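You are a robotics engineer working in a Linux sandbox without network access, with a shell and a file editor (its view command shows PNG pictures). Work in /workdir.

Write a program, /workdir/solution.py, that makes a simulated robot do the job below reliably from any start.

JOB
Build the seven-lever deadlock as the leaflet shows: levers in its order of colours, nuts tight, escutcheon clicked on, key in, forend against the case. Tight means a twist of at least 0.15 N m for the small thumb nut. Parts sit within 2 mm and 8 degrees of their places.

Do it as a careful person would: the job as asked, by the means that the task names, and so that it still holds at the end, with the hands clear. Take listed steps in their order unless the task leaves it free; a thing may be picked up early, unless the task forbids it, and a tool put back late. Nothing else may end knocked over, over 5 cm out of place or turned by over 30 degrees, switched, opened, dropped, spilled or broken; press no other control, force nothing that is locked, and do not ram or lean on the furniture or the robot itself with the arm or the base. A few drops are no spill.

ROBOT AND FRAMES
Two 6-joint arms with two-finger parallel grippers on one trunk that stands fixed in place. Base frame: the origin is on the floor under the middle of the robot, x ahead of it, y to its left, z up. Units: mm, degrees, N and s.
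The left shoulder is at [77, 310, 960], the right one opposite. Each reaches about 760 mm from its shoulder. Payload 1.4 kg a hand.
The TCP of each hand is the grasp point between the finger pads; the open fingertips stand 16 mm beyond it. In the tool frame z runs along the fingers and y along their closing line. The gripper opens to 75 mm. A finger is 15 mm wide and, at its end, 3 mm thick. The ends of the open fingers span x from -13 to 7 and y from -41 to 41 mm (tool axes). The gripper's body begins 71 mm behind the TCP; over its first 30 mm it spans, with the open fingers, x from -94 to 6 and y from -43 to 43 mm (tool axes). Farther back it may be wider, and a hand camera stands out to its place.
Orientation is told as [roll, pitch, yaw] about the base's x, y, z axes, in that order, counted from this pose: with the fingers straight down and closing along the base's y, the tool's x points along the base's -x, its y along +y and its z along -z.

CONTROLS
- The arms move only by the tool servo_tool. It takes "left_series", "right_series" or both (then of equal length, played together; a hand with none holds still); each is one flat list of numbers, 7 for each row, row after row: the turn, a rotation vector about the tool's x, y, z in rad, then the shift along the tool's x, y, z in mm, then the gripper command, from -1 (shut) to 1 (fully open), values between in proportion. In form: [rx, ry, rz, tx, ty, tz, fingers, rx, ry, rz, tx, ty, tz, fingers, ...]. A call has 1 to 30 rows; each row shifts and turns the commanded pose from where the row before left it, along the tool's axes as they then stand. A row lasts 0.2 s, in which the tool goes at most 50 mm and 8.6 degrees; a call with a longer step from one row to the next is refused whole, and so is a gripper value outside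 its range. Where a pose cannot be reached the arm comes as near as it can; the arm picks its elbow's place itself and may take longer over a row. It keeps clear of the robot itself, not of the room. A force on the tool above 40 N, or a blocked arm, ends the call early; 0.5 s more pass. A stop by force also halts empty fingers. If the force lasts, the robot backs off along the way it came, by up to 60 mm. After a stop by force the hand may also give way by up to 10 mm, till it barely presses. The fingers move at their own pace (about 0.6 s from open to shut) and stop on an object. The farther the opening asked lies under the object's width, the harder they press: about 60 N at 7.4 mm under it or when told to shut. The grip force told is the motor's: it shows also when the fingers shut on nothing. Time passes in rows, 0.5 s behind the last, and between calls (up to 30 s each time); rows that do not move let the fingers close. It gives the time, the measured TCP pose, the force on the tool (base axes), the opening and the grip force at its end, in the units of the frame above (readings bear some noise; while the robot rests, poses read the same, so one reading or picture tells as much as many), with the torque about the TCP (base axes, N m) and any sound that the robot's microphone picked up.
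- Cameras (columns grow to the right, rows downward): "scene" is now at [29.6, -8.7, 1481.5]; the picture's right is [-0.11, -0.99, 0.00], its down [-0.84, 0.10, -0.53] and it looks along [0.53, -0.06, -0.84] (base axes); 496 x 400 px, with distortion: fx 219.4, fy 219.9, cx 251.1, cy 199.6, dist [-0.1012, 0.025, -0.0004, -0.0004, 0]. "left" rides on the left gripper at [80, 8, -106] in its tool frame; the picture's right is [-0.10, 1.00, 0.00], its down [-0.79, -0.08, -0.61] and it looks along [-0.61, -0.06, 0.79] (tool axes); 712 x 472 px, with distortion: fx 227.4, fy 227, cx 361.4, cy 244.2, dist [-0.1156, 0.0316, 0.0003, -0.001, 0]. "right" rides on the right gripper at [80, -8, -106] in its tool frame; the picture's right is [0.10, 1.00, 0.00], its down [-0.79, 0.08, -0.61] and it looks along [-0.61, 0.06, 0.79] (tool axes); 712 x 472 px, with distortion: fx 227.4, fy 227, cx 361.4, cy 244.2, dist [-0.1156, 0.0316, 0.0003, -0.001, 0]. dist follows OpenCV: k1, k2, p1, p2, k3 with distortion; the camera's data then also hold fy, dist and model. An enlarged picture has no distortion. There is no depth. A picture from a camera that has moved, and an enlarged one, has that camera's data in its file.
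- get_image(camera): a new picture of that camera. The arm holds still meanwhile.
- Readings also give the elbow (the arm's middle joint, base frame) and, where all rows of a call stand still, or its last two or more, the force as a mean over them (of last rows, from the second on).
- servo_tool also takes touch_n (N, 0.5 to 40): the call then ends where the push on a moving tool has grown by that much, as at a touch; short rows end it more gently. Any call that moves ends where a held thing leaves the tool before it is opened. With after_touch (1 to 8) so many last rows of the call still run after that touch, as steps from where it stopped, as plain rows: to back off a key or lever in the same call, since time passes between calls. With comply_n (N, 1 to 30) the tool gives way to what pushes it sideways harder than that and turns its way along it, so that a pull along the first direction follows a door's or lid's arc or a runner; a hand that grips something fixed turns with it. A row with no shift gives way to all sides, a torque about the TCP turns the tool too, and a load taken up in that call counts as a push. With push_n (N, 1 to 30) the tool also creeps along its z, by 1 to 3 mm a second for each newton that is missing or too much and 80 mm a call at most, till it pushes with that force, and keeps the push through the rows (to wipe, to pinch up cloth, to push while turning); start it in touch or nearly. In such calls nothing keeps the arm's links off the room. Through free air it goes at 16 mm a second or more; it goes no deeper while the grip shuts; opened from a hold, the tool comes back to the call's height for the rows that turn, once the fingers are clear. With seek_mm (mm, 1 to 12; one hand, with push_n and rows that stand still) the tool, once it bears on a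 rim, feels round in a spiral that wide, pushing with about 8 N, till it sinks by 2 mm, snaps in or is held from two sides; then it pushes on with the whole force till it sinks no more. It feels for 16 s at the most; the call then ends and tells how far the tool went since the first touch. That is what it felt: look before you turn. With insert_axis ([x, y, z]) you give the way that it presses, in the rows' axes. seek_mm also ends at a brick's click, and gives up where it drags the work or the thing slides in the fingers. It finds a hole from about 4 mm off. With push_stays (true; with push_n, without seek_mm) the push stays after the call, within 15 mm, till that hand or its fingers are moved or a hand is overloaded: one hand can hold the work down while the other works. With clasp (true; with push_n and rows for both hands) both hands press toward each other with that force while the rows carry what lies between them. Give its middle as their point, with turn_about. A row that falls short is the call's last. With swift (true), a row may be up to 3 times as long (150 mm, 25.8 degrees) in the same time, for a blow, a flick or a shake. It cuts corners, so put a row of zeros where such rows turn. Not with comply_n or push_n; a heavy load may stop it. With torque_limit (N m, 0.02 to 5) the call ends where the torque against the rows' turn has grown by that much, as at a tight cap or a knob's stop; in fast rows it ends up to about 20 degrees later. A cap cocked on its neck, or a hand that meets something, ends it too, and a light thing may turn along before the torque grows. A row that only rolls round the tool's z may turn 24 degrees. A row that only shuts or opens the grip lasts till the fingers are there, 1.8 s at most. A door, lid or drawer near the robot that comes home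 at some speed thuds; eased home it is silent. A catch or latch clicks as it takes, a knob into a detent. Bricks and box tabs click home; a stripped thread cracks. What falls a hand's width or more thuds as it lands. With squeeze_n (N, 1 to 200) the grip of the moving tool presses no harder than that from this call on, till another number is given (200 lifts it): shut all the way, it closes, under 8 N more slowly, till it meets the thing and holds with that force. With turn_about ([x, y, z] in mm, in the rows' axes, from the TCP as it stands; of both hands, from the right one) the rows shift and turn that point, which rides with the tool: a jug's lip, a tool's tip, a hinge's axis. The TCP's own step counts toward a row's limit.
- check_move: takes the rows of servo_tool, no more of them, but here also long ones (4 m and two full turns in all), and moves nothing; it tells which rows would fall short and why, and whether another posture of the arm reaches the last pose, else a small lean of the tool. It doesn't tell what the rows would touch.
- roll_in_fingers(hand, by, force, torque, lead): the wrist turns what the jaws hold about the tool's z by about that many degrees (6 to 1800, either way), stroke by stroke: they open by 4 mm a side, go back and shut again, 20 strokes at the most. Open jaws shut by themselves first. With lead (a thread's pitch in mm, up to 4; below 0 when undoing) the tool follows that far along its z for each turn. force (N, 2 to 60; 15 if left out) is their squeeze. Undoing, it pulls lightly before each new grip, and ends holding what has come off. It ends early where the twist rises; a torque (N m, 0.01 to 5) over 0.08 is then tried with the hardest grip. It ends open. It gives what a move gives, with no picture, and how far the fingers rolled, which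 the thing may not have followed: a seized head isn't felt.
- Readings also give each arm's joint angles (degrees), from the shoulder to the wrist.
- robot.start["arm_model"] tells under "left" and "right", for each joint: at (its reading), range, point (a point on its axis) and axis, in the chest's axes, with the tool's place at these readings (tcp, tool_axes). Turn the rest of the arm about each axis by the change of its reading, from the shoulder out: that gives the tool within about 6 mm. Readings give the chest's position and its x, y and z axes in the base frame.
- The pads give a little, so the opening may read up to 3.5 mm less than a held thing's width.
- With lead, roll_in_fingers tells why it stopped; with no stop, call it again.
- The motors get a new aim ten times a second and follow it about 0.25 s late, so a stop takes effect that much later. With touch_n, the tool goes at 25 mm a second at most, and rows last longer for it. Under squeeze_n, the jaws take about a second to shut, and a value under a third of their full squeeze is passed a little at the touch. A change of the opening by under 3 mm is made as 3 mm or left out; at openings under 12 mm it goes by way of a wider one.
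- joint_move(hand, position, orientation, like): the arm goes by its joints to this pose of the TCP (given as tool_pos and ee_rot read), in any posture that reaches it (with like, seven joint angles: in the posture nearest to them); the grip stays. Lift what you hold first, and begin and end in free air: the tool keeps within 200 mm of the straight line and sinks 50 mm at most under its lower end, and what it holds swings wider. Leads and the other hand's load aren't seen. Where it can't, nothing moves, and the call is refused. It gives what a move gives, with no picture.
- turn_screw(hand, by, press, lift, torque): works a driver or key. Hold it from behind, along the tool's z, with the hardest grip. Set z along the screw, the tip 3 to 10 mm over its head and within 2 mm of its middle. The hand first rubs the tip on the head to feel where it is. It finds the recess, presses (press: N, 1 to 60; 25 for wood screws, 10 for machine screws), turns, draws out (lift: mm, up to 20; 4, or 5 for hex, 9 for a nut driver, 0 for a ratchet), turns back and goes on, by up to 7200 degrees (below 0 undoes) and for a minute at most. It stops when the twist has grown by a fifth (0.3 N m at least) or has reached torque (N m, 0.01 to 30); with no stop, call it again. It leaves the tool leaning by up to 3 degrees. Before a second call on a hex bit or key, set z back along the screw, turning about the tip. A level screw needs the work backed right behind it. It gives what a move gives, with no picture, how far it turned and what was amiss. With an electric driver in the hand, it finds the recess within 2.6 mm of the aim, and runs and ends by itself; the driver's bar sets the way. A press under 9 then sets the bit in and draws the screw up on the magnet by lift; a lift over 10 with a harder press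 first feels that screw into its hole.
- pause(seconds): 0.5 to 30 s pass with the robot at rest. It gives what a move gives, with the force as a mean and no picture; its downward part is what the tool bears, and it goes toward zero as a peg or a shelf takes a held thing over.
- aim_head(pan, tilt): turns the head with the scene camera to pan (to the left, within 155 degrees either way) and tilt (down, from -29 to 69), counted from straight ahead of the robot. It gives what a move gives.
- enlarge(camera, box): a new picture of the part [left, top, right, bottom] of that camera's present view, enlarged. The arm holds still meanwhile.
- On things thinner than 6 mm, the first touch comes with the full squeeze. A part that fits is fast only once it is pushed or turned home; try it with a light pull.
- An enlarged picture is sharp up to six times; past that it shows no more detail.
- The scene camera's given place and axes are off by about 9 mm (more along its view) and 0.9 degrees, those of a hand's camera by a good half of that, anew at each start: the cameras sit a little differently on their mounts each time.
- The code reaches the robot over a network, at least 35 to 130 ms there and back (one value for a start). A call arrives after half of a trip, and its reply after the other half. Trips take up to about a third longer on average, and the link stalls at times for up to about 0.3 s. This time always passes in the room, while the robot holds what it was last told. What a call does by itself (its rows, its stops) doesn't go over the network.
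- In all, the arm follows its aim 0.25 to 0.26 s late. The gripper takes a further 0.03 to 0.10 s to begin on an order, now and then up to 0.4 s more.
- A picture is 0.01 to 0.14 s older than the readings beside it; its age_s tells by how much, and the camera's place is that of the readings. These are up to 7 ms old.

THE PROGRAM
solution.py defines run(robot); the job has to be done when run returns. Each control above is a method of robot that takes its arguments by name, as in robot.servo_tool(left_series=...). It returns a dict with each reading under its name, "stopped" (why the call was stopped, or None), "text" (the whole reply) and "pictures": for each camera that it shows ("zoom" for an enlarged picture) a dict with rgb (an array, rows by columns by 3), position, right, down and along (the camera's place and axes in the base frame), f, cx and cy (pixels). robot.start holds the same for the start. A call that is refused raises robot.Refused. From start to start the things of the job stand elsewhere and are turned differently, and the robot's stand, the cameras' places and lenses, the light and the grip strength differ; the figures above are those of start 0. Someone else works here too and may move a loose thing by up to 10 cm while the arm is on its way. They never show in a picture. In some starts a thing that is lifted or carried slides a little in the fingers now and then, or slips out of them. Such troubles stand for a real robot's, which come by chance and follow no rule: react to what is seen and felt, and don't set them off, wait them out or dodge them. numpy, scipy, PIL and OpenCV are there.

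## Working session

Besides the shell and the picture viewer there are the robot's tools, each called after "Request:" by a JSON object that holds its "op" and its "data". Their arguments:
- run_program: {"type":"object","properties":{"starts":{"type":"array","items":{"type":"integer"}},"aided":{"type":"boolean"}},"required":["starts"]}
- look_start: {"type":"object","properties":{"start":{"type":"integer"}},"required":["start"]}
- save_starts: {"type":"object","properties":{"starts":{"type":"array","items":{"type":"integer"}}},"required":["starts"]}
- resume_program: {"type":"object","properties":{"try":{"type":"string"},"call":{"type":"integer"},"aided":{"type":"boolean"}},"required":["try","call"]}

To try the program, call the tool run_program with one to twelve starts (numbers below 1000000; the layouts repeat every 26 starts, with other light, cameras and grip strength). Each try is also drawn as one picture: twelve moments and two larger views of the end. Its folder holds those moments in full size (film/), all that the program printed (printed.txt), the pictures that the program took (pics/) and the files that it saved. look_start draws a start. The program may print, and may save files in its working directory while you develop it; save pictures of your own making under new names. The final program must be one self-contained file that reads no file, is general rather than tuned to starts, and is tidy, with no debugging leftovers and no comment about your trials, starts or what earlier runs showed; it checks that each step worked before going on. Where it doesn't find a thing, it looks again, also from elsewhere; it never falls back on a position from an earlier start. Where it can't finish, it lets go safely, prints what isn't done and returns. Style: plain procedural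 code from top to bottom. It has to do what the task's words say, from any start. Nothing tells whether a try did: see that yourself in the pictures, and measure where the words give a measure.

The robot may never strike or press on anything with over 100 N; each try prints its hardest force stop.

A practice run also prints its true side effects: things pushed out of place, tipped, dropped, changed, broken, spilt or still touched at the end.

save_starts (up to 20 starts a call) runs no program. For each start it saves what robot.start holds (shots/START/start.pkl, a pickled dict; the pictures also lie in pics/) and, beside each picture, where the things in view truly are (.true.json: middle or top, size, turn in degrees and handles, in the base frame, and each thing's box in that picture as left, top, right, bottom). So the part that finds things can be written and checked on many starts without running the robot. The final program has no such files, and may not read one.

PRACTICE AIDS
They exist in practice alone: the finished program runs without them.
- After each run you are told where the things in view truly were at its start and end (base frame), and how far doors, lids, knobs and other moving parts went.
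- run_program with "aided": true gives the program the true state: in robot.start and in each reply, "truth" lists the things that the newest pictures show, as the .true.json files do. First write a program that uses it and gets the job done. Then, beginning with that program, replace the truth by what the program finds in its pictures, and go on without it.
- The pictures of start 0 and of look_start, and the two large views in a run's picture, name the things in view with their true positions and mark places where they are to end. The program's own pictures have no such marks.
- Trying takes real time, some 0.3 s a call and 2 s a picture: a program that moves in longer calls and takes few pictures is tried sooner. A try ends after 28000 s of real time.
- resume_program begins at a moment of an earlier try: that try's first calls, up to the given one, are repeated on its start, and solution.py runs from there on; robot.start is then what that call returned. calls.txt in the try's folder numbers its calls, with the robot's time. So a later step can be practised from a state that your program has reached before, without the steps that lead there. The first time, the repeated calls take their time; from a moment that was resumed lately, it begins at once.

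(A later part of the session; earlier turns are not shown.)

```bash
cd /workdir/dev; cat see.py act.py
```

```text
import cv2
import numpy as np
from kin import *
from shape import *

# ---------------------------------------------------------------- fitting shapes to pictures
# A view is an enlarged picture with its pinhole data, its edge gradients and the camera's pose as read.
REACHES = (6, 4, 2.5, 1.5, 1)    # pixels within which edges are sought, round by round


def gradients(tone, sigma):
    """The colour gradients' products xx, xy and yy, in units of the picture's noise."""
    g = cv2.GaussianBlur(tone, (0, 0), sigma)
    gx, gy = (cv2.Sobel(g, cv2.CV_32F, i, 1 - i, ksize=3, scale=sigma / 8) for i in (1, 0))
    tensor = np.stack([np.einsum("ijk,ijk->ij", a, b) for a, b in ((gx, gx), (gx, gy), (gy, gy))], 2)
    noise = np.sqrt(np.median(tensor[::3, ::3, 0] + tensor[::3, ::3, 2]))
    return tensor / np.float32(0.008 + 2 * noise) ** 2


def camera_pose(pic):
    u, _, vt = np.linalg.svd(np.stack([pic["right"], pic["down"], pic["along"]], 1))
    return pose(pic["position"], u @ vt)


def make_view(pic):
    tone = np.log(pic["rgb"].astype(np.float32) + 25.0)
    return {"rgb": pic["rgb"], "tone": tone, "fine": gradients(tone, 1.0), "coarse": gradients(tone, 1.8),
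            "f": pic["f"], "c": np.array([pic["cx"], pic["cy"]]), "size": np.array(tone.shape[1::-1]), "pose": camera_pose(pic)}


def pixels(view, P):
    return P[..., :2] / np.maximum(P[..., 2:], 1e-3) * view["f"] + view["c"]


def hidden(P, quads, slack=0.3):
    """Which of the points (camera frame) lie behind one of the faces."""
    n = np.cross(quads[:, 2] - quads[:, 0], quads[:, 3] - quads[:, 1])
    d = np.einsum("ij,ij->i", n, quads[:, 0])
    uv = quads[..., :2] / np.maximum(quads[..., 2:], 1e-3)
    at = P[:, :2] / P[:, 2:]
    keep = (d < 0) & (uv.max(1) > at.min(0)).all(1) & (uv.min(1) < at.max(0)).all(1)
    quads, n, d = quads[keep], n[keep], d[keep]
    walls = np.cross(quads, np.roll(quads, -1, 1))
    near = P * (1 - slack / np.linalg.norm(P, axis=1, keepdims=True))
    i, j = np.nonzero((P @ walls[:, 0].T <= 0) & (P @ walls[:, 2].T <= 0))
    hit = (np.einsum("ikj,ij->ik", walls[j][:, 1::2], P[i]) <= 0).all(1) & (np.einsum("ij,ij->i", near[i], n[j]) < d[j])
    out = np.zeros(len(P), bool)
    out[i[hit]] = True
    return out


def outline(view, shape, T, screens=None, step=4.0, margin=3.0):
    """Points along the shape's edges that show in the view: edge numbers and fractions along them."""
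    ends, sides = apply(T, shape["ends"]), shape["sides"] @ T[:3, :3].T
    ray = ends.mean(1)
    facing = -np.einsum("ijk,ik->ij", sides, ray / np.linalg.norm(ray, axis=1, keepdims=True))
    sharp = np.einsum("ij,ij->i", sides[:, 0], sides[:, 1]) < shape.get("crease", 0.8)
    shown = (facing.max(1) > 0) & (sharp | (facing.min(1) <= 0)) & (ends[..., 2].min(1) > 15)
    length = np.linalg.norm(np.diff(pixels(view, ends), axis=1)[:, 0], axis=1) * shown
    total = np.cumsum(length)
    at = np.arange(step / 2, total[-1], step)
    edge = np.searchsorted(total, at)
    part = 1 - (total[edge] - at) / length[edge]
    P = ends[edge, 0] + part[:, None] * (ends[edge, 1] - ends[edge, 0])
    uv = pixels(view, P)
    keep = ((uv > margin) & (uv < view["size"] - 1 - margin)).all(1)
    edge, part, P = edge[keep], part[keep], P[keep]
    if len(P):
        quads = apply(T, shape["quads"])
        keep = ~hidden(P, quads if screens is None else np.concatenate([quads, screens]))
        edge, part = edge[keep], part[keep]
    return edge, part


def edge_points(shape, edge, part):
    a, b = shape["ends"][edge, 0], shape["ends"][edge, 1]
    return a + part[:, None] * (b - a), (b - a) / np.linalg.norm(b - a, axis=1, keepdims=True)


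def project_edges(view, T, X, along):
    """Camera points, pixels and picture normals of edge points."""
    P = apply(T, X)
    uv = pixels(view, P)
    t = pixels(view, P + 0.05 * along @ T[:3, :3].T) - uv
    t /= np.maximum(np.linalg.norm(t, axis=1, keepdims=True), 1e-9)
    return P, uv, np.stack([-t[:, 1], t[:, 0]], 1)


def across(tensor, nx, ny):
    """Strength of the picture's edges that run square to the normal."""
    return np.sqrt(np.maximum((tensor[..., 0] - tensor[..., 2]) * (nx * nx - ny * ny) + 4 * tensor[..., 1] * nx * ny, 0))


def nearest_edges(view, uv, n, reach):
    """For each point, the offset along its normal to the likeliest edge, and that edge's weight."""
    s = np.arange(-np.ceil(2.5 * reach) - 1, np.ceil(2.5 * reach) + 1.5)
    at = (uv[:, None] + s[None, :, None] * n[:, None]).astype(np.float32)
    e = across(cv2.remap(view["coarse" if reach > 3 else "fine"], at[..., 0], at[..., 1], cv2.INTER_LINEAR), n[:, :1], n[:, 1:])
    left, mid, right = e[:, :-2], e[:, 1:-1], e[:, 2:]
    off = s[1:-1] + np.clip(0.5 * (left - right) / np.minimum(left - 2 * mid + right, -1e-6), -0.5, 0.5)
    weight = mid ** 2 / (mid ** 2 + 2.0) * ((mid > left) & (mid >= right) & (mid > 0.5)) * np.exp(-0.5 * (off / reach) ** 2)
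    best = weight.argmax(1)[:, None]
    return np.take_along_axis(off, best, 1)[:, 0], np.take_along_axis(weight, best, 1)[:, 0]


def edge_rows(view, T, X, along, centre, reach):
    """For each edge point: how its offset changes with a turn (degrees, about centre) and a shift of the shape, the offset and its weight."""
    P, uv, n = project_edges(view, T, X, along)
    g = np.c_[n, -np.einsum("ij,ij->i", n, P[:, :2] / P[:, 2:])] * view["f"] / P[:, 2:] @ T[:3, :3]
    return np.c_[np.radians(np.cross(X - centre, g)), g], *nearest_edges(view, uv, n, reach)


def refine_in(sights, shape, T, prior, spread, reaches=REACHES):
    """Moves the shape's pose T onto the edges in some sights, each a view, the way from T's frame to the view's, and its screens.

    spread: how far it may be from prior, as turns about and shifts along the shape's axes.
    Gives the pose and the share of its outline that was found.
    """
    centre = (shape["ends"].min((0, 1)) + shape["ends"].max((0, 1))) / 2
    stiff = 1 / np.asarray(spread, float) ** 2
    score = 0.0
    for k, reach in enumerate(reaches):
        if k % 2 == 0:
            edges = [(view, C, *edge_points(shape, *outline(view, shape, C @ T, screens))) for view, C, screens in sights]
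        if sum(len(X) for _, _, X, _ in edges) < 20:
            return T, 0.0
        for _ in range(3):
            rows = [edge_rows(view, C @ T, X, along, centre, reach) for view, C, X, along in edges if len(X)]
            J, off, w = (np.concatenate(part) for part in zip(*rows))
            score = w.mean()
            w = w / (12 * reach ** 2)
            D = inv(T) @ prior
            pull = np.r_[rotvec(D[:3, :3]), apply(D, centre) - centre]
            d = np.linalg.solve(J.T @ (J * w[:, None]) + np.diag(stiff), J.T @ (w * off) + stiff * pull)
            R = rot(d[:3])
            T = T @ pose(centre - R @ centre + d[3:], R)
    return T, score


def refine(view, shape, T, prior, spread, screens=None, reaches=REACHES):
    """The same for one view, with T in its frame."""
    return refine_in([(view, np.eye(4), screens)], shape, T, prior, spread, reaches)


def plane_edges(view, F, half, cell):
    """For 12 directions, how well an edge shows at each cell of the picture laid onto the xy plane of F."""
    K = np.array([[view["f"], 0, view["c"][0]], [0, view["f"], view["c"][1]], [0, 0, 1]])
    H = K @ F[:3, [0, 1, 3]] @ np.array([[cell / 2, 0, -half[0] * cell], [0, cell / 2, -half[1] * cell], [0, 0, 1]])
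    size, flags = (4 * int(half[0]) + 2, 4 * int(half[1]) + 2), cv2.WARP_INVERSE_MAP | cv2.INTER_LINEAR
    tensor = gradients(cv2.warpPerspective(view["tone"], H, size, flags=flags, borderMode=cv2.BORDER_REFLECT), 1.0)
    tensor *= cv2.warpPerspective(np.ones(view["tone"].shape[:2], np.float32), H, size, flags=flags)[..., None]
    maps = []
    for a in np.arange(12) * np.pi / 12:
        e = across(tensor, np.float32(np.cos(a)), np.float32(np.sin(a))) ** 2
        e = cv2.dilate(e / (e + 3), np.ones((3, 3), np.uint8))[::2, ::2]
        maps.append(e - 0.6 * cv2.blur(e, (9, 9)))
    return maps


def scan(view, shape, guess, radius, turn, screens=None, count=3):
    """The likeliest poses of a shape that is slid in its xy plane by up to radius and turned in it by up to turn."""
    X, _ = edge_points(shape, *outline(view, shape, guess, screens, margin=-1e4))
    if len(X) < 12:
        return []
    F = guess @ flat(z=np.median(X[:, 2]))
    eye = inv(F)[:3, 3]
    cell = 2.8 * F[2, 3] / view["f"]
    step = np.degrees(2.5 * cell / np.linalg.norm(X[:, :2], axis=1).max())
    n = int(np.ceil(turn / step - 0.5))
    yaws = np.arange(-n, n + 1) * turn / (n + 0.5)
    patterns = []
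    for yaw in yaws:
        T = guess @ flat(yaw=yaw)
        X, along = edge_points(shape, *outline(view, shape, T, screens, step=6.0, margin=-1e4))
        a, b = (apply(inv(F) @ T, p) - eye for p in (X, X + 0.05 * along))
        a, b = (eye[:2] - p[:, :2] * eye[2] / p[:, 2:] for p in (a, b))
        way = np.round(np.arctan2(b[:, 0] - a[:, 0], a[:, 1] - b[:, 1]) / np.pi * 12).astype(int) % 12
        patterns.append(np.c_[way, np.clip(np.round(a / cell), -400, 400).astype(int)])
    r = np.ceil(np.ones(2) * radius / cell).astype(int)
    pad = np.abs(np.concatenate(patterns)[:, 1:]).max(0)
    maps = plane_edges(view, F, r + pad, cell)
    found = []
    for yaw, pattern in zip(yaws, patterns):
        total = np.zeros(2 * r[::-1] + 1, np.float32)
        for k, u, v in pattern + (0, *pad):
            total += maps[k][v:v + 2 * r[1] + 1, u:u + 2 * r[0] + 1]
        for _ in range(count):
            _, top, _, (u, v) = cv2.minMaxLoc(total)
            found.append((top / max(len(pattern), 1), u, v, yaw))
            total[max(v - 3, 0):v + 4, max(u - 3, 0):u + 4] = -1e9
    best = []
    for _, u, v, yaw in sorted(found, reverse=True):
        if len(best) < count and all(max(abs(u - a), abs(v - b)) > 3 or abs(wrap(yaw - c)) > 2.5 * step for a, b, c in best):
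            best.append((u, v, yaw))
    return [guess @ flat((u - r[0]) * cell, (v - r[1]) * cell, 0, yaw) for u, v, yaw in best]


def search(view, shape, guess, radius, turn, spread, screens=None, count=3):
    """The best fit of the shape near the guess, and its score."""
    fits = [refine(view, shape, T, T, spread, screens) for T in scan(view, shape, guess, radius, turn, screens, count)]
    return max(fits, key=lambda fit: fit[1], default=(guess, 0.0))
from itertools import product
from types import SimpleNamespace
from parts import *
from see import *

# ---------------------------------------------------------------- working the robot
STIFFNESS = np.array([80.0, 80, 80, 10, 10, 10])    # N m for each radian that a joint is off its aim
FRICTION = np.array([0.14, 0.38, 0.32, 0.25, 0.18, 0.26])    # degrees by which a joint trails its aim
MOST_SAG = np.array([20.0, 20, 20, 4, 4, 4])    # mm and degrees by which the hand may be aimed beyond its goal
S = SimpleNamespace()    # all that is known: the last readings, the arms, the things


class Stuck(Exception):
    """The job cannot go on."""


class Slipped(Exception):
    """The held part has left the fingers."""


def command(control, **args):
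    reply = getattr(S.robot, control)(**args)
    S.now.update(reply)
    S.clicks += "click" in reply["text"] or "snap" in reply["text"]
    return reply


def read_joints(side):
    return inverse(side, read_pose(S.now, side))


def joints(side):
    """The arm's true joint angles."""
    return read_joints(side) + S.arms[side].offset


def hand(side):
    return forward(side, joints(side))


def camera(side):
    return hand(side) @ S.arms[side].mount


def aim_for(side, q):
    """The aim at which the arm comes to rest with the true joint angles q."""
    arm = S.arms[side]
    T = forward(side, q - arm.offset)
    return inverse(side, pose(T[:3, 3] + arm.sag[:3], rot(arm.sag[3:]) @ T[:3, :3]))


def learn_sag(side, q, gain):
    """Corrects later aims by how far the arm has come to rest from the joint angles q."""
    arm, A, B = S.arms[side], hand(side), forward(side, q)
    arm.sag = np.clip(arm.sag + gain * np.r_[B[:3, 3] - A[:3, 3], rotvec(B[:3, :3] @ A[:3, :3].T)], -MOST_SAG, MOST_SAG)


def anchor(side):
    """Sets the arm's aim afresh, near where it is."""
    arm = S.arms[side]
    arm.aim = aim_for(side, joints(side))
    T = forward(side, arm.aim)
    turn = Rotation.from_matrix(T[:3, :3] @ FINGERS_DOWN).as_euler("xyz", degrees=True)
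    try:
        command("joint_move", hand=side, position=T[:3, 3].tolist(), orientation=turn.tolist(), like=S.now[side + "_joint angles"])
    except S.robot.Refused:
        arm.aim = read_joints(side)


def steps(side, a, b):
    """Poses from the joint angles a to b, none farther from the last than a row can go."""
    mm, degrees = gap(forward(side, a), forward(side, b))
    if mm < 45 and degrees < 8 and abs(b - a).max() < 12:
        return [forward(side, b)]
    return steps(side, a, (a + b) / 2) + steps(side, (a + b) / 2, b)


def send(side, aims, **options):
    """Plays joint aims as rows; False where the arm was stopped or fell short."""
    arm = S.arms[side]
    rows, q, C = [], arm.aim, forward(side, arm.aim)
    for aim in np.clip(aims, Q_LOW, Q_HIGH):
        for T in steps(side, q, aim):
            D, C = inv(C) @ T, T
            rows.append([*np.radians(rotvec(D[:3, :3])), *D[:3, 3], arm.opening / 37.5 - 1])
        q = aim
    for k in range(0, len(rows), 30):
        reply = command("servo_tool", **{side + "_series": np.ravel(rows[k:k + 30]).tolist()}, **options)
        gone = S.held is not None and ("left the tool" in reply["text"] or reply[S.working + "_opening"] < 0.4 * S.width)
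        if gone or reply["stopped"] or "out of reach" in reply["text"]:
            arm.aim, arm.lost = read_joints(side), True
            if gone:
                raise Slipped
            return False
    arm.aim = q
    return True


def glide(side, goals, free=True, extra=0.0):
    """Leads the arm through true joint angles, aiming ahead of them by the joints' friction and sag, and by extra.

    False where it was stopped, or was held back on a way that should be free.
    """
    arm = S.arms[side]
    q, aims = joints(side), []
    for goal, more in zip(goals, np.broadcast_to(extra, (len(goals), 6))):
        arm.way = np.clip(arm.way + (goal - q) / 0.04, -1, 1)
        aims.append(aim_for(side, goal) + arm.way * FRICTION + more)
        q = goal
    done = send(side, aims)
    if done and free:
        if gap(hand(side), forward(side, q))[0] > 18:
            send(side, [aim_for(side, joints(side))] * 2)
            arm.lost = True
            return False
        learn_sag(side, q, 0.45)
    return done


def eased(n):
    return 0.5 - 0.5 * np.cos(np.pi * np.arange(1, n + 1) / n)


def line(side, A, B, pace):
    """Joint angles along a straight way, about pace mm a row."""
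    mm, degrees = gap(A, B)
    return [inverse(side, blend(A, B, s)) for s in eased(int(max(mm / pace, degrees / 4)) + 2)]


def settle(side, T):
    """Brings the hand to T from close by, with a fading shake that frees the joints from their friction."""
    arm, goal = S.arms[side], inverse(side, T)
    shake = [FRICTION * (1, 1, -1, 1, 1, 1) * size * (-1) ** k for k, size in enumerate(np.linspace(2.3, 0.7, 8)) for _ in range(2)]
    arm.way = np.zeros(6)
    done = send(side, [aim_for(side, goal) + step for step in (*shake, 0)])
    if done:
        learn_sag(side, goal, 0.7)
    return done


def move(side, T, pace=8.0, within=None):
    """Moves the hand straight to T, and corrects till it is within so many mm."""
    if gap(hand(side), T)[0] > 4 or within is None:
        if not glide(side, line(side, hand(side), T, pace)):
            return False
    for _ in range(3):
        if within is None or gap(hand(side), T)[0] < within:
            break
        if not settle(side, T):
            return False
    return True


def set_jaws(side, opening, squeeze=200.0):
    arm = S.arms[side]
    arm.opening = float(np.clip(opening, 0, 75))
    send(side, [arm.aim], squeeze_n=squeeze)
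    return S.now[side + "_opening"]


def load_angles(side, force, point=None):
    """How far the joints' aims must lie beyond them for the hand to press with that force (N) at that point."""
    T = hand(side)
    moment = np.zeros(3) if point is None else np.cross(point - T[:3, 3], force)
    return np.degrees(jacobian(side, joints(side)).T @ np.r_[force, moment] / 1000 / STIFFNESS)


def lens_pixels(name, P):
    """Where points (camera frame) lie in a camera's plain picture."""
    lens = S.lenses[name]
    xy = np.clip(P[:, :2] / np.maximum(P[:, 2:], 10), -2, 2)
    r2 = (xy ** 2).sum(1, keepdims=True)
    return xy * (1 + lens["dist"][0] * r2 + lens["dist"][1] * r2 ** 2) * lens["f"] + (lens["cx"], lens["cy"])


def enlarge(name, low, high):
    """An enlarged picture that holds the pixels from low to high."""
    size = S.lenses[name]["size"]
    half = size * np.clip(((high - low) / size).max(), 1 / 6, 1) / 2
    mid = np.clip((low + high) / 2, half, size - half)
    return command("enlarge", camera=name, box=[int(v) for v in (*(mid - half), *(mid + half))])["pictures"]["zoom"]


def eye(name):
    """The true pose of a camera."""
    return S.head if name == "scene" else camera(name)


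def look(name, points):
    """An enlarged view round the points (base frame)."""
    uv = lens_pixels(name, apply(inv(eye(name)), points))
    uv = np.clip(uv, 0, S.lenses[name]["size"])
    return {**make_view(enlarge(name, uv.min(0), uv.max(0))), "pose": eye(name), "name": name}


def corners(shape, T, margin=0.0):
    points = np.concatenate([shape["quads"].reshape(-1, 3), shape["ends"].reshape(-1, 3)])
    low, high = points.min(0) - margin, points.max(0) + margin
    return apply(T, [np.where([k & 1, k & 2, k & 4], high, low) for k in range(8)])
```

```bash
cd /workdir/dev; cat plan.py job.py harness.py
```

```text
from act import *

# ---------------------------------------------------------------- room for the hands
CELL = 0.5
MAP_LOW, MAP_SIZE = np.array([0.0, -750.0]), np.array([2000, 3000])
PARK = {"left": tool_pose((250, 470, 980)), "right": tool_pose((250, -470, 980))}


def surface(quads, step):
    """Points spread over faces."""
    points = []
    for a, b, c, d in quads:
        n, m = (int(max(np.linalg.norm(p), np.linalg.norm(q)) / step) + 2 for p, q in ((b - a, c - d), (d - a, c - b)))
        u, v = (g.reshape(-1, 1) for g in np.meshgrid(np.linspace(0, 1, n), np.linspace(0, 1, m)))
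        points.append((a + u * (b - a)) * (1 - v) + (d + u * (c - d)) * v)
    return np.unique(np.concatenate(points).round(1), axis=0)


FINGER_POINTS = surface(SHAPES["finger"]["quads"], 2.0)
FINGER_POINTS[:, 0] -= np.clip(-3 - FINGER_POINTS[:, 0] / 2, 0, 2)
HAND_CAMERA = placed(block(-21, 21, -32, 32, -23, 0), pose((80, 0, -106), rot((0, -37.5, 0))))
BODY = join(block(-94, 6, -43, 43, -101, -71), block(-94, 6, -50, 50, -250, -101), block(6, 75, -32, 32, -135, -100), HAND_CAMERA)
BODY_POINTS = surface(BODY["quads"], 12.0)


def of_kind(*kinds):
    return [thing for thing in S.things if thing.kind in kinds]


def looks(thing):
    """The thing with its stand as a camera sees it: the cover hides nothing."""
    shape = {**thing.shape, "quads": thing.shape["quads"][:0]} if thing.kind == "cover" else thing.shape
    return shape if thing.stand is None else join(shape, thing.stand)


def rest_of(thing):
    """The rest that is nearest to how a part lies."""
    return max(RESTS[thing.kind], key=lambda rest: rest[2, :3] @ thing.pose[2, :3])


def middle_of(thing, T=None):
    return corners(thing.shape, thing.pose if T is None else T).mean(0)


def maps_of(shapes):
    """The heights of shapes over the top, in tenths of a mm: as they are, and widened by 2.5 and 10 mm."""
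    quads = np.concatenate([shape["quads"] for shape in shapes])
    quads = quads[np.cross(quads[:, 2] - quads[:, 0], quads[:, 3] - quads[:, 1])[:, 2] > 1e-3]
    for _ in range(8):
        steep = np.abs(quads[:, [0, 3], 2] - quads[:, [1, 2], 2]).max(1) > 1.5
        a, b, c, d = quads[steep].transpose(1, 0, 2)
        halves = [np.stack([a, (a + b) / 2, (c + d) / 2, d], 1), np.stack([(a + b) / 2, b, c, (c + d) / 2], 1)]
        quads = np.roll(np.concatenate([quads[~steep], *halves]), 1, 1)
    top = np.zeros(MAP_SIZE[::-1], np.uint16)
    for quad in quads[np.argsort(quads[..., 2].max(1))]:
        cv2.fillConvexPoly(top, np.int32((quad[:, :2] - MAP_LOW) / CELL * 8), max(10 * (quad[:, 2].max() - TABLE), 0), shift=3)
    disc = cv2.getStructuringElement(cv2.MORPH_ELLIPSE, (11, 11))
    return {"tight": top, "near": cv2.dilate(top, disc), "wide": cv2.dilate(top, np.ones((41, 41), np.uint8))}


def height_maps(without=None):
    """The heights of all that stands on the top."""
    shapes = [ROBOT, *S.stands, *[placed(t.stand, t.pose) for t in S.things if t.stand is not None]]
    shapes += [placed(t.shape, t.pose) for t in S.things if t is not without and t is not S.held]
    return maps_of(shapes + [placed(GUIDE_ROOM, t.pose) for t in of_kind("guide") if t.built])


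def bare_room(top):
    """A map of how far the top is bare all round."""
    return cv2.distanceTransform(np.uint8(top == 0), cv2.DIST_L2, 3) * CELL


def map_at(grid, points):
    i = np.clip(np.round((points[:, :2] - MAP_LOW) / CELL).astype(int), 0, MAP_SIZE - 1)
    return grid[i[:, 1], i[:, 0]]


def heights_at(top, points):
    return TABLE + map_at(top, points) / 10


def headroom(top, points):
    """How far the points could be lowered before one of them meets something."""
    return (points[:, 2] - heights_at(top, points)).min()


def hand_room(maps, T, opening, margin):
    """How far the hand could be lowered from T before it meets something."""
    finger = FINGER_POINTS + (0, opening / 2, 0)
    both = apply(T, np.concatenate([finger, finger * (1, -1, 1)]))
    return min(headroom(maps[margin], both), headroom(maps["wide"], apply(T, BODY_POINTS)) - 5)


def reach_cost(side, poses):
    """What speaks against the arm's posture at these poses: joints near their ends, and a straight elbow."""
    q = np.array([inverse(side, T) for T in poses])
    room = min(joint_room(q), joint_room(q - S.arms[side].usual))
    return np.inf if room < 4 else 0.4 * max(13 - room, 0) + 0.1 * max(54 - q[:, 2].min(), 0)


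def trunk_cost(side, T, opening):
    """What speaks against the hand being at T, where the robot, going by its own readings, keeps it off the trunk."""
    own = forward(side, inverse(side, T) - S.arms[side].usual)
    outer = [(x, y * (opening / 2 + 23), -48) for x in (-66, 6.5) for y in (-1, 1)] + [(x, y, -71) for x in (-100, 6) for y in (-52, 52)]
    room = apply(own, outer)[:, 0].min() - TRUNK_X
    return np.inf if room < 5 else 0.2 * max(20 - room, 0)


def way_over(side, start, T, margin):
    """Joint angles from start to T that clear everything on the top by the margin; a held part is kept as low as that allows."""
    maps, opening = height_maps(), max(S.arms[side].opening, S.now[side + "_opening"])
    laden = S.held is not None and side == S.working
    load = apply(S.in_hand, surface(S.held.shape["quads"], 8.0)) if laden else np.zeros((1, 3))
    for height in TABLE + np.arange(20, 320, 15):
        A, B = (shifted(P, (0, 0, max(height - P[2, 3], 0))) for P in (start, T))
        a, b = (np.clip(inverse(side, P), Q_LOW + 4, Q_HIGH - 4) for P in (A, B))
        mm, degrees = gap(A, B)
        shares = np.r_[0, eased(2 * int(max(mm / (18 if laden else 24), degrees / 4.5, abs(b - a).max() / 5)) + 4)]
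        poses = np.array([forward(side, a + s * (b - a)) for s in shares])
        room = np.array([min(hand_room(maps, P, opening, "wide"), headroom(maps["wide"], apply(P, load))) - margin for P in poses])
        if room.min() > 0:
            break
    if laden:
        room[[0, -1]] = np.minimum(room[[0, -1]], ((A - start)[2, 3], (B - T)[2, 3]))
        apart = np.linalg.norm(poses[:, None, :2, 3] - poses[:, :2, 3], axis=2)
        poses[:, 2, 3] -= (room.clip(0) + 0.8 * (apart - 15).clip(0)).min(1)
    up, down = (line(side, P, Q, 14) if gap(P, Q)[0] > 1 else [] for P, Q in ((start, poses[0]), (poses[-1], T)))
    return up + [inverse(side, P) for P in poses[2::2]] + down


def go_over(side, T, margin):
    """Takes the hand, and what it holds, over everything to T."""
    arm = S.arms[side]
    arm.offset = arm.usual
    for _ in range(3):
        if arm.lost:
            arm.lost = False
            glide(side, line(side, hand(side), shifted(hand(side), (0, 0, 15)), 8))
            anchor(side)
        if glide(side, way_over(side, hand(side), T, margin)):
            return
    raise Stuck(f"the {side} arm is stopped on its way")


def travel(side, T, margin=12.0):
    """Takes a hand to T to work there; the other one makes room first."""
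    for other in {S.watching, S.working if S.working != side else None} - {None}:
        go_over(other, PARK[other], 25)
    S.working, S.watching = side, None
    go_over(side, T, margin)


def park():
    if S.working:
        travel(S.working, PARK[S.working], 25)
    S.working = None
from fit import *

# ---------------------------------------------------------------- the job


def begin(robot):
    S.robot, S.now = robot, dict(robot.start)
    S.things, S.stands, S.clicks = [], [], 0
    S.held = S.in_hand = S.working = S.watching = None
    pictures = robot.start["pictures"]
    S.lenses = {name: {"f": p["f"], "cx": p["cx"], "cy": p["cy"], "dist": p["dist"], "size": np.array(p["rgb"].shape[1::-1], float)}
                for name, p in pictures.items()}
    S.arms = {side: SimpleNamespace(offset=np.zeros(6), usual=np.zeros(6), sag=np.zeros(6), way=np.zeros(6), opening=75.0, lost=False,
                                    mount=inv(read_pose(S.now, side)) @ camera_pose(pictures[side])) for side in SIGN}
    for side in SIGN:
        anchor(side)
    for side in sorted(SIGN, key=lambda side: -S.now[side + "_tool_pos"][1] * SIGN[side]):
        S.working = side
        park()


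def prepare():
    """Reads the leaflet, finds all things and learns the errors of the arms and cameras."""
    for pan, tilt in ((0, 56), (0, 48), (12, 52), (-12, 52)):
        command("aim_head", pan=pan, tilt=tilt)
        S.head, S.things = camera_pose(command("get_image", camera="scene")["pictures"]["scene"]), []
        S.colours = read_leaflet()
        view = survey()
        if S.colours and of_kind("case"):
            break
    else:
        raise Stuck("the leaflet or the case is nowhere to be seen")
    for side, sign in SIGN.items():
        places = [(110, -60 * sign, 0), (50, -160 * sign, 30)]
        while not find_fingers(side):
            if not places:
                raise Stuck(f"the {side} hand's camera does not show the fingers")
            travel(side, shifted(PARK[side], places.pop()), 35)
    calibrate()
    find_missing()
    S.ground = cv2.convexHull(np.float32(np.concatenate([corners(looks(t), t.pose)[:, :2] for t in S.things])))
    for lever in of_kind("lever"):
        lever.colour = lever_colour({**view, "pose": S.head}, lever)


def build_order():
    """The parts in the leaflet's order, each with its seat in the lock's frame and how far from the seat it comes free."""
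    levers = of_kind("lever")
    order = linear_sum_assignment(colour_gaps(S.colours, [lever.colour for lever in levers]))[1]
    steps = [(of_kind("guide")[0], flat(*POCKET, FLOOR), 3.0), (of_kind("slide")[0], flat(13.5, PIVOT[1], FLOOR), PIVOT_TOP - FLOOR)]
    for k, i in enumerate(order):
        z = FLOOR + TAIL + k * LEVER
        steps.append((levers[i], flat(PIVOT[0] + 23, PIVOT[1], z), PIVOT_TOP - z))
    steps.append((of_kind("cover")[0], flat(z=RIM), STUD_TOP - RIM))
    steps += [(nut, flat(*stud, RIM + COVER), STUD_TOP - RIM - COVER) for nut, stud in zip(of_kind("nut"), STUDS)]
    steps.append((of_kind("escutcheon")[0], flat(*POCKET, RIM + COVER - 4), 4.1))
    steps.append((of_kind("key")[0], flat(POCKET[0], POCKET[1] + 3.45, FLOOR), RIM + COVER + 8 - FLOOR))
    steps.append((of_kind("forend")[0], flat(52, 0, 18.1), 17.0))
    for thing, seat, clear in steps:
        thing.seat, thing.clear = of_kind("case")[0].pose @ seat, clear
    return [thing for thing, _, _ in steps]


def give_up(why, undone):
    """Tells what is not done, lays down what is held and takes the hands away."""
    print(f"Stopped: {why}. Not done: {undone}.")
    try:
        if S.held:
            set_down(S.working)
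        park()
    except (Stuck, Slipped, S.robot.Refused):
        print("The hands could not be taken clear.")


def run(robot):
    to_do = None
    try:
        begin(robot)
        prepare()
        to_do = build_order()
        note("ORDER", to_do)
        while to_do:
            install(to_do[0])
            if to_do[0].kind == "nut":
                note("SAVE", "nut")
                tighten(to_do[0])
            note("SAVE", to_do[0].kind)
            to_do.pop(0)
        park()
        print("The deadlock is built.")
    except (Stuck, robot.Refused) as why:
        give_up(why, "the whole job" if to_do is None else ", ".join(thing.kind for thing in to_do) or "taking the hands clear")
import sys,pickle,time,traceback,os,json; sys.path.insert(0,'/workdir/dev')
import numpy as np, cv2
import full as F
from full import S
np.set_printoptions(precision=1,suppress=True,linewidth=200)
H=dict(calls=0,n=0,view=None,depth=0); LOG=open('log.txt','w'); os.makedirs('v',exist_ok=True); T0=time.time()
def fmt(x):
    if isinstance(x,np.ndarray) and x.shape==(4,4): return f"[{x[0,3]:.1f} {x[1,3]:.1f} {x[2,3]:.1f}|{' '.join(f'{a:.1f}' for a in F.rotvec(x[:3,:3]))}]"
    if isinstance(x,(float,np.floating)): return f'{x:.2f}'
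    if hasattr(x,'kind'): return x.kind
    if isinstance(x,(tuple,list)): return '('+' '.join(fmt(a) for a in x[:8])+')'
    if isinstance(x,dict): return '{}'
    return str(x)
def note(*a):
    if a[0]=='ORDER': S.order=list(a[1]); return save('ready')
    if a[0]=='SAVE': return save(a[1])
    print(f"{H['calls']} {S.now['time_s']:.0f}s v{H['n']}",*[fmt(x) for x in a],file=LOG,flush=True)
F.note=note
def overlay(view,shape,T,screens,im,col):
    X,al=F.edge_points(shape,*F.outline(view,shape,T,screens,step=4))
    if not len(X): return
    P,uv,n=F.project_edges(view,T,X,al); off,w=F.nearest_edges(view,uv,n,1.0)
    for p,ww in zip(uv,w): cv2.circle(im,(int(p[0]*16),int(p[1]*16)),12,col if ww>0.3 else (255,0,0),-1,cv2.LINE_AA,4)
PEND=[]
def flush(keep=0):
    while len(PEND)>keep: flush1(PEND.pop(0))
def flush1(v):
    im=(255*(v['rgb']/255.)**.7).astype(np.uint8)
    fits=v.get('fits',{})
    if v['name']=='scene' and v['size'][0]>1000:
        for t in S.things: overlay(v,t.shape,F.inv(v['pose'])@t.pose if t.kind!='leaflet' else t.seen,None,im,(0,255,255))
    else:
        for k,(sh,T,scr,s) in enumerate(fits.values()):
            overlay(v,sh,T,scr,im,[(0,255,255),(255,255,0),(255,0,255)][k%3]); cv2.putText(im,f'{s:.2f}',(80+50*k,14),0,.5,(255,255,0),1)
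    cv2.imwrite(f"v/{v['n']}.jpg",im[...,::-1])
    pickle.dump({**{k:v[k] for k in('f','c','pose','name','hand','opening')},'png':cv2.imencode('.jpg',v['rgb'],[1,97])[1],'fits':[(len(sh['ends']),T,s) for sh,T,scr,s in fits.values()],'held':v['held']},open(f"v/{v['n']}.pkl",'wb'))
def viewer(f):
    def g(*a,**k):
        flush(1); v=f(*a,**k); H['n']+=1; v['n']=H['n']; PEND.append(v); s=v['name']
        v['hand']=F.hand(s) if s!='scene' else None; v['opening']=S.now.get(s+'_opening'); v['held']=S.held and S.held.kind; return v
    return g
F.look=viewer(F.look); F.top_view=viewer(F.top_view)
_refine=F.refine_in
def refine(sights,shape,T,*a,**k):
    T,s=_refine(sights,shape,T,*a,**k); key=len(shape['ends'])
    for view,C,screens in sights:
        d=view.setdefault('fits',{})
        if key not in d or s>d[key][3]: d[key]=(shape,C@T,screens,s)
    return T,s
F.refine_in=refine
_command=F.command
def command(control,**a):
    H['calls']+=1; r=_command(control,**a)
    ex=[l for l in r['text'].split('\n') if not l.startswith(('left_','right_','chest','head','time','stops so far','stopped in')) and 'allow a turn' not in l and l.strip()]
    if r.get('stopped') or (ex and control not in('enlarge','get_image')): note('!',control,str(r.get('stopped'))[:110],' / '.join(ex)[:300])
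    return r
F.command=command
def save(name):
    d={k:v for k,v in vars(S).items() if k!='robot'}; d['now']={k:v for k,v in S.now.items() if k not in('pictures','truth')}
    pickle.dump((d,H['calls'],H['n']),open(f"cp_{H['calls']}.pkl",'wb')); note('CHECKPOINT',name,f'real {time.time()-T0:.0f}')
def load(robot,path):
    d,H['calls'],H['n']=pickle.load(open(path,'rb')); vars(S).update(d); S.robot=robot; S.now.update(robot.start); vars(S).setdefault('watching',None)
    for t in S.things:
        if t.kind!='lever': t.shape=F.SHAPES[t.kind]
        vars(t).setdefault('perched',False); vars(t).setdefault('home',t.pose)
        if t.stand is not None: t.stand=F.STANDS[t.kind][1]
    if not hasattr(S,'ground'): S.ground=cv2.convexHull(np.float32(np.concatenate([F.corners(F.looks(t),t.pose)[:,:2] for t in S.things]+[s['quads'].reshape(-1,3)[:,:2] for s in S.stands])))
def guard(f):
    def run(robot):
        try: f(robot)
        except Exception: print(traceback.format_exc()[-900:]); LOG.write(traceback.format_exc())
        flush(); LOG.flush()
    return run
GL=[]
_glide=F.glide
def glide(side,goals,free=True,extra=0.0):
    arm=S.arms[side]; q0=F.joints(side); a0=arm.aim.copy(); r=_glide(side,goals,free,extra); q1=F.joints(side)
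    with open('glide.txt','a') as f, np.printoptions(precision=2,floatmode='fixed',sign=' '):
        print(H['calls'],side[0],len(goals),'F' if free else 'C','q',q1.round(),'sag',arm.sag.round(1),'err',q1-goals[-1],'lag',arm.aim-F.read_joints(side),'mm',(F.hand(side)-F.forward(side,goals[-1]))[:3,3].round(1),'f',np.array(S.now[side+'_wrist_force']).round(0),file=f)
    return r
F.glide=glide
def photo(n=3,sides=('left','right'),dist=60):
    case=F.of_kind('case')[0]
    for side in sides:
        maps=F.height_maps(); opts=F.viewpoints(side,F.apply(case.pose,(0,0,40)),maps,dist); vis=[]
        for _ in range(min(n,len(opts))):
            sp=[min([np.linalg.norm(q-v) for v in vis],default=-abs(q[5])) for q in opts]; vis.append(opts[int(np.argmax(sp))])
            S.arms[side].opening=75; F.travel(side,F.forward(side,vis[-1]),20); F.look_at_lock(side)
def nutyaw(): return [t["yaw"] for t in S.now.get("truth") or [] if "nut" in t["name"] and t["centre"][2] > 780]
F.nutyaw=nutyaw
_plan=F.plan_for
def plan_for(t,fine=False):
    H['plans']=H.get('plans',0)+(not fine)
    if H['plans']>H.get('most',999): raise F.Stuck('plan limit')
    return _plan(t,fine)
F.plan_for=plan_for
def go_on(path,count=99):
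    def run(robot):
        H['most']=8*count; load(robot,path); to_do=[t for t in S.order if not t.built][:count]
        try:
            for t in to_do:
                F.install(t)
                if t.kind=='nut': save('nut'); F.tighten(t)
                save(t.kind)
            F.park()
        except F.Stuck as e: F.give_up(e,'rest')
    return guard(run)
```

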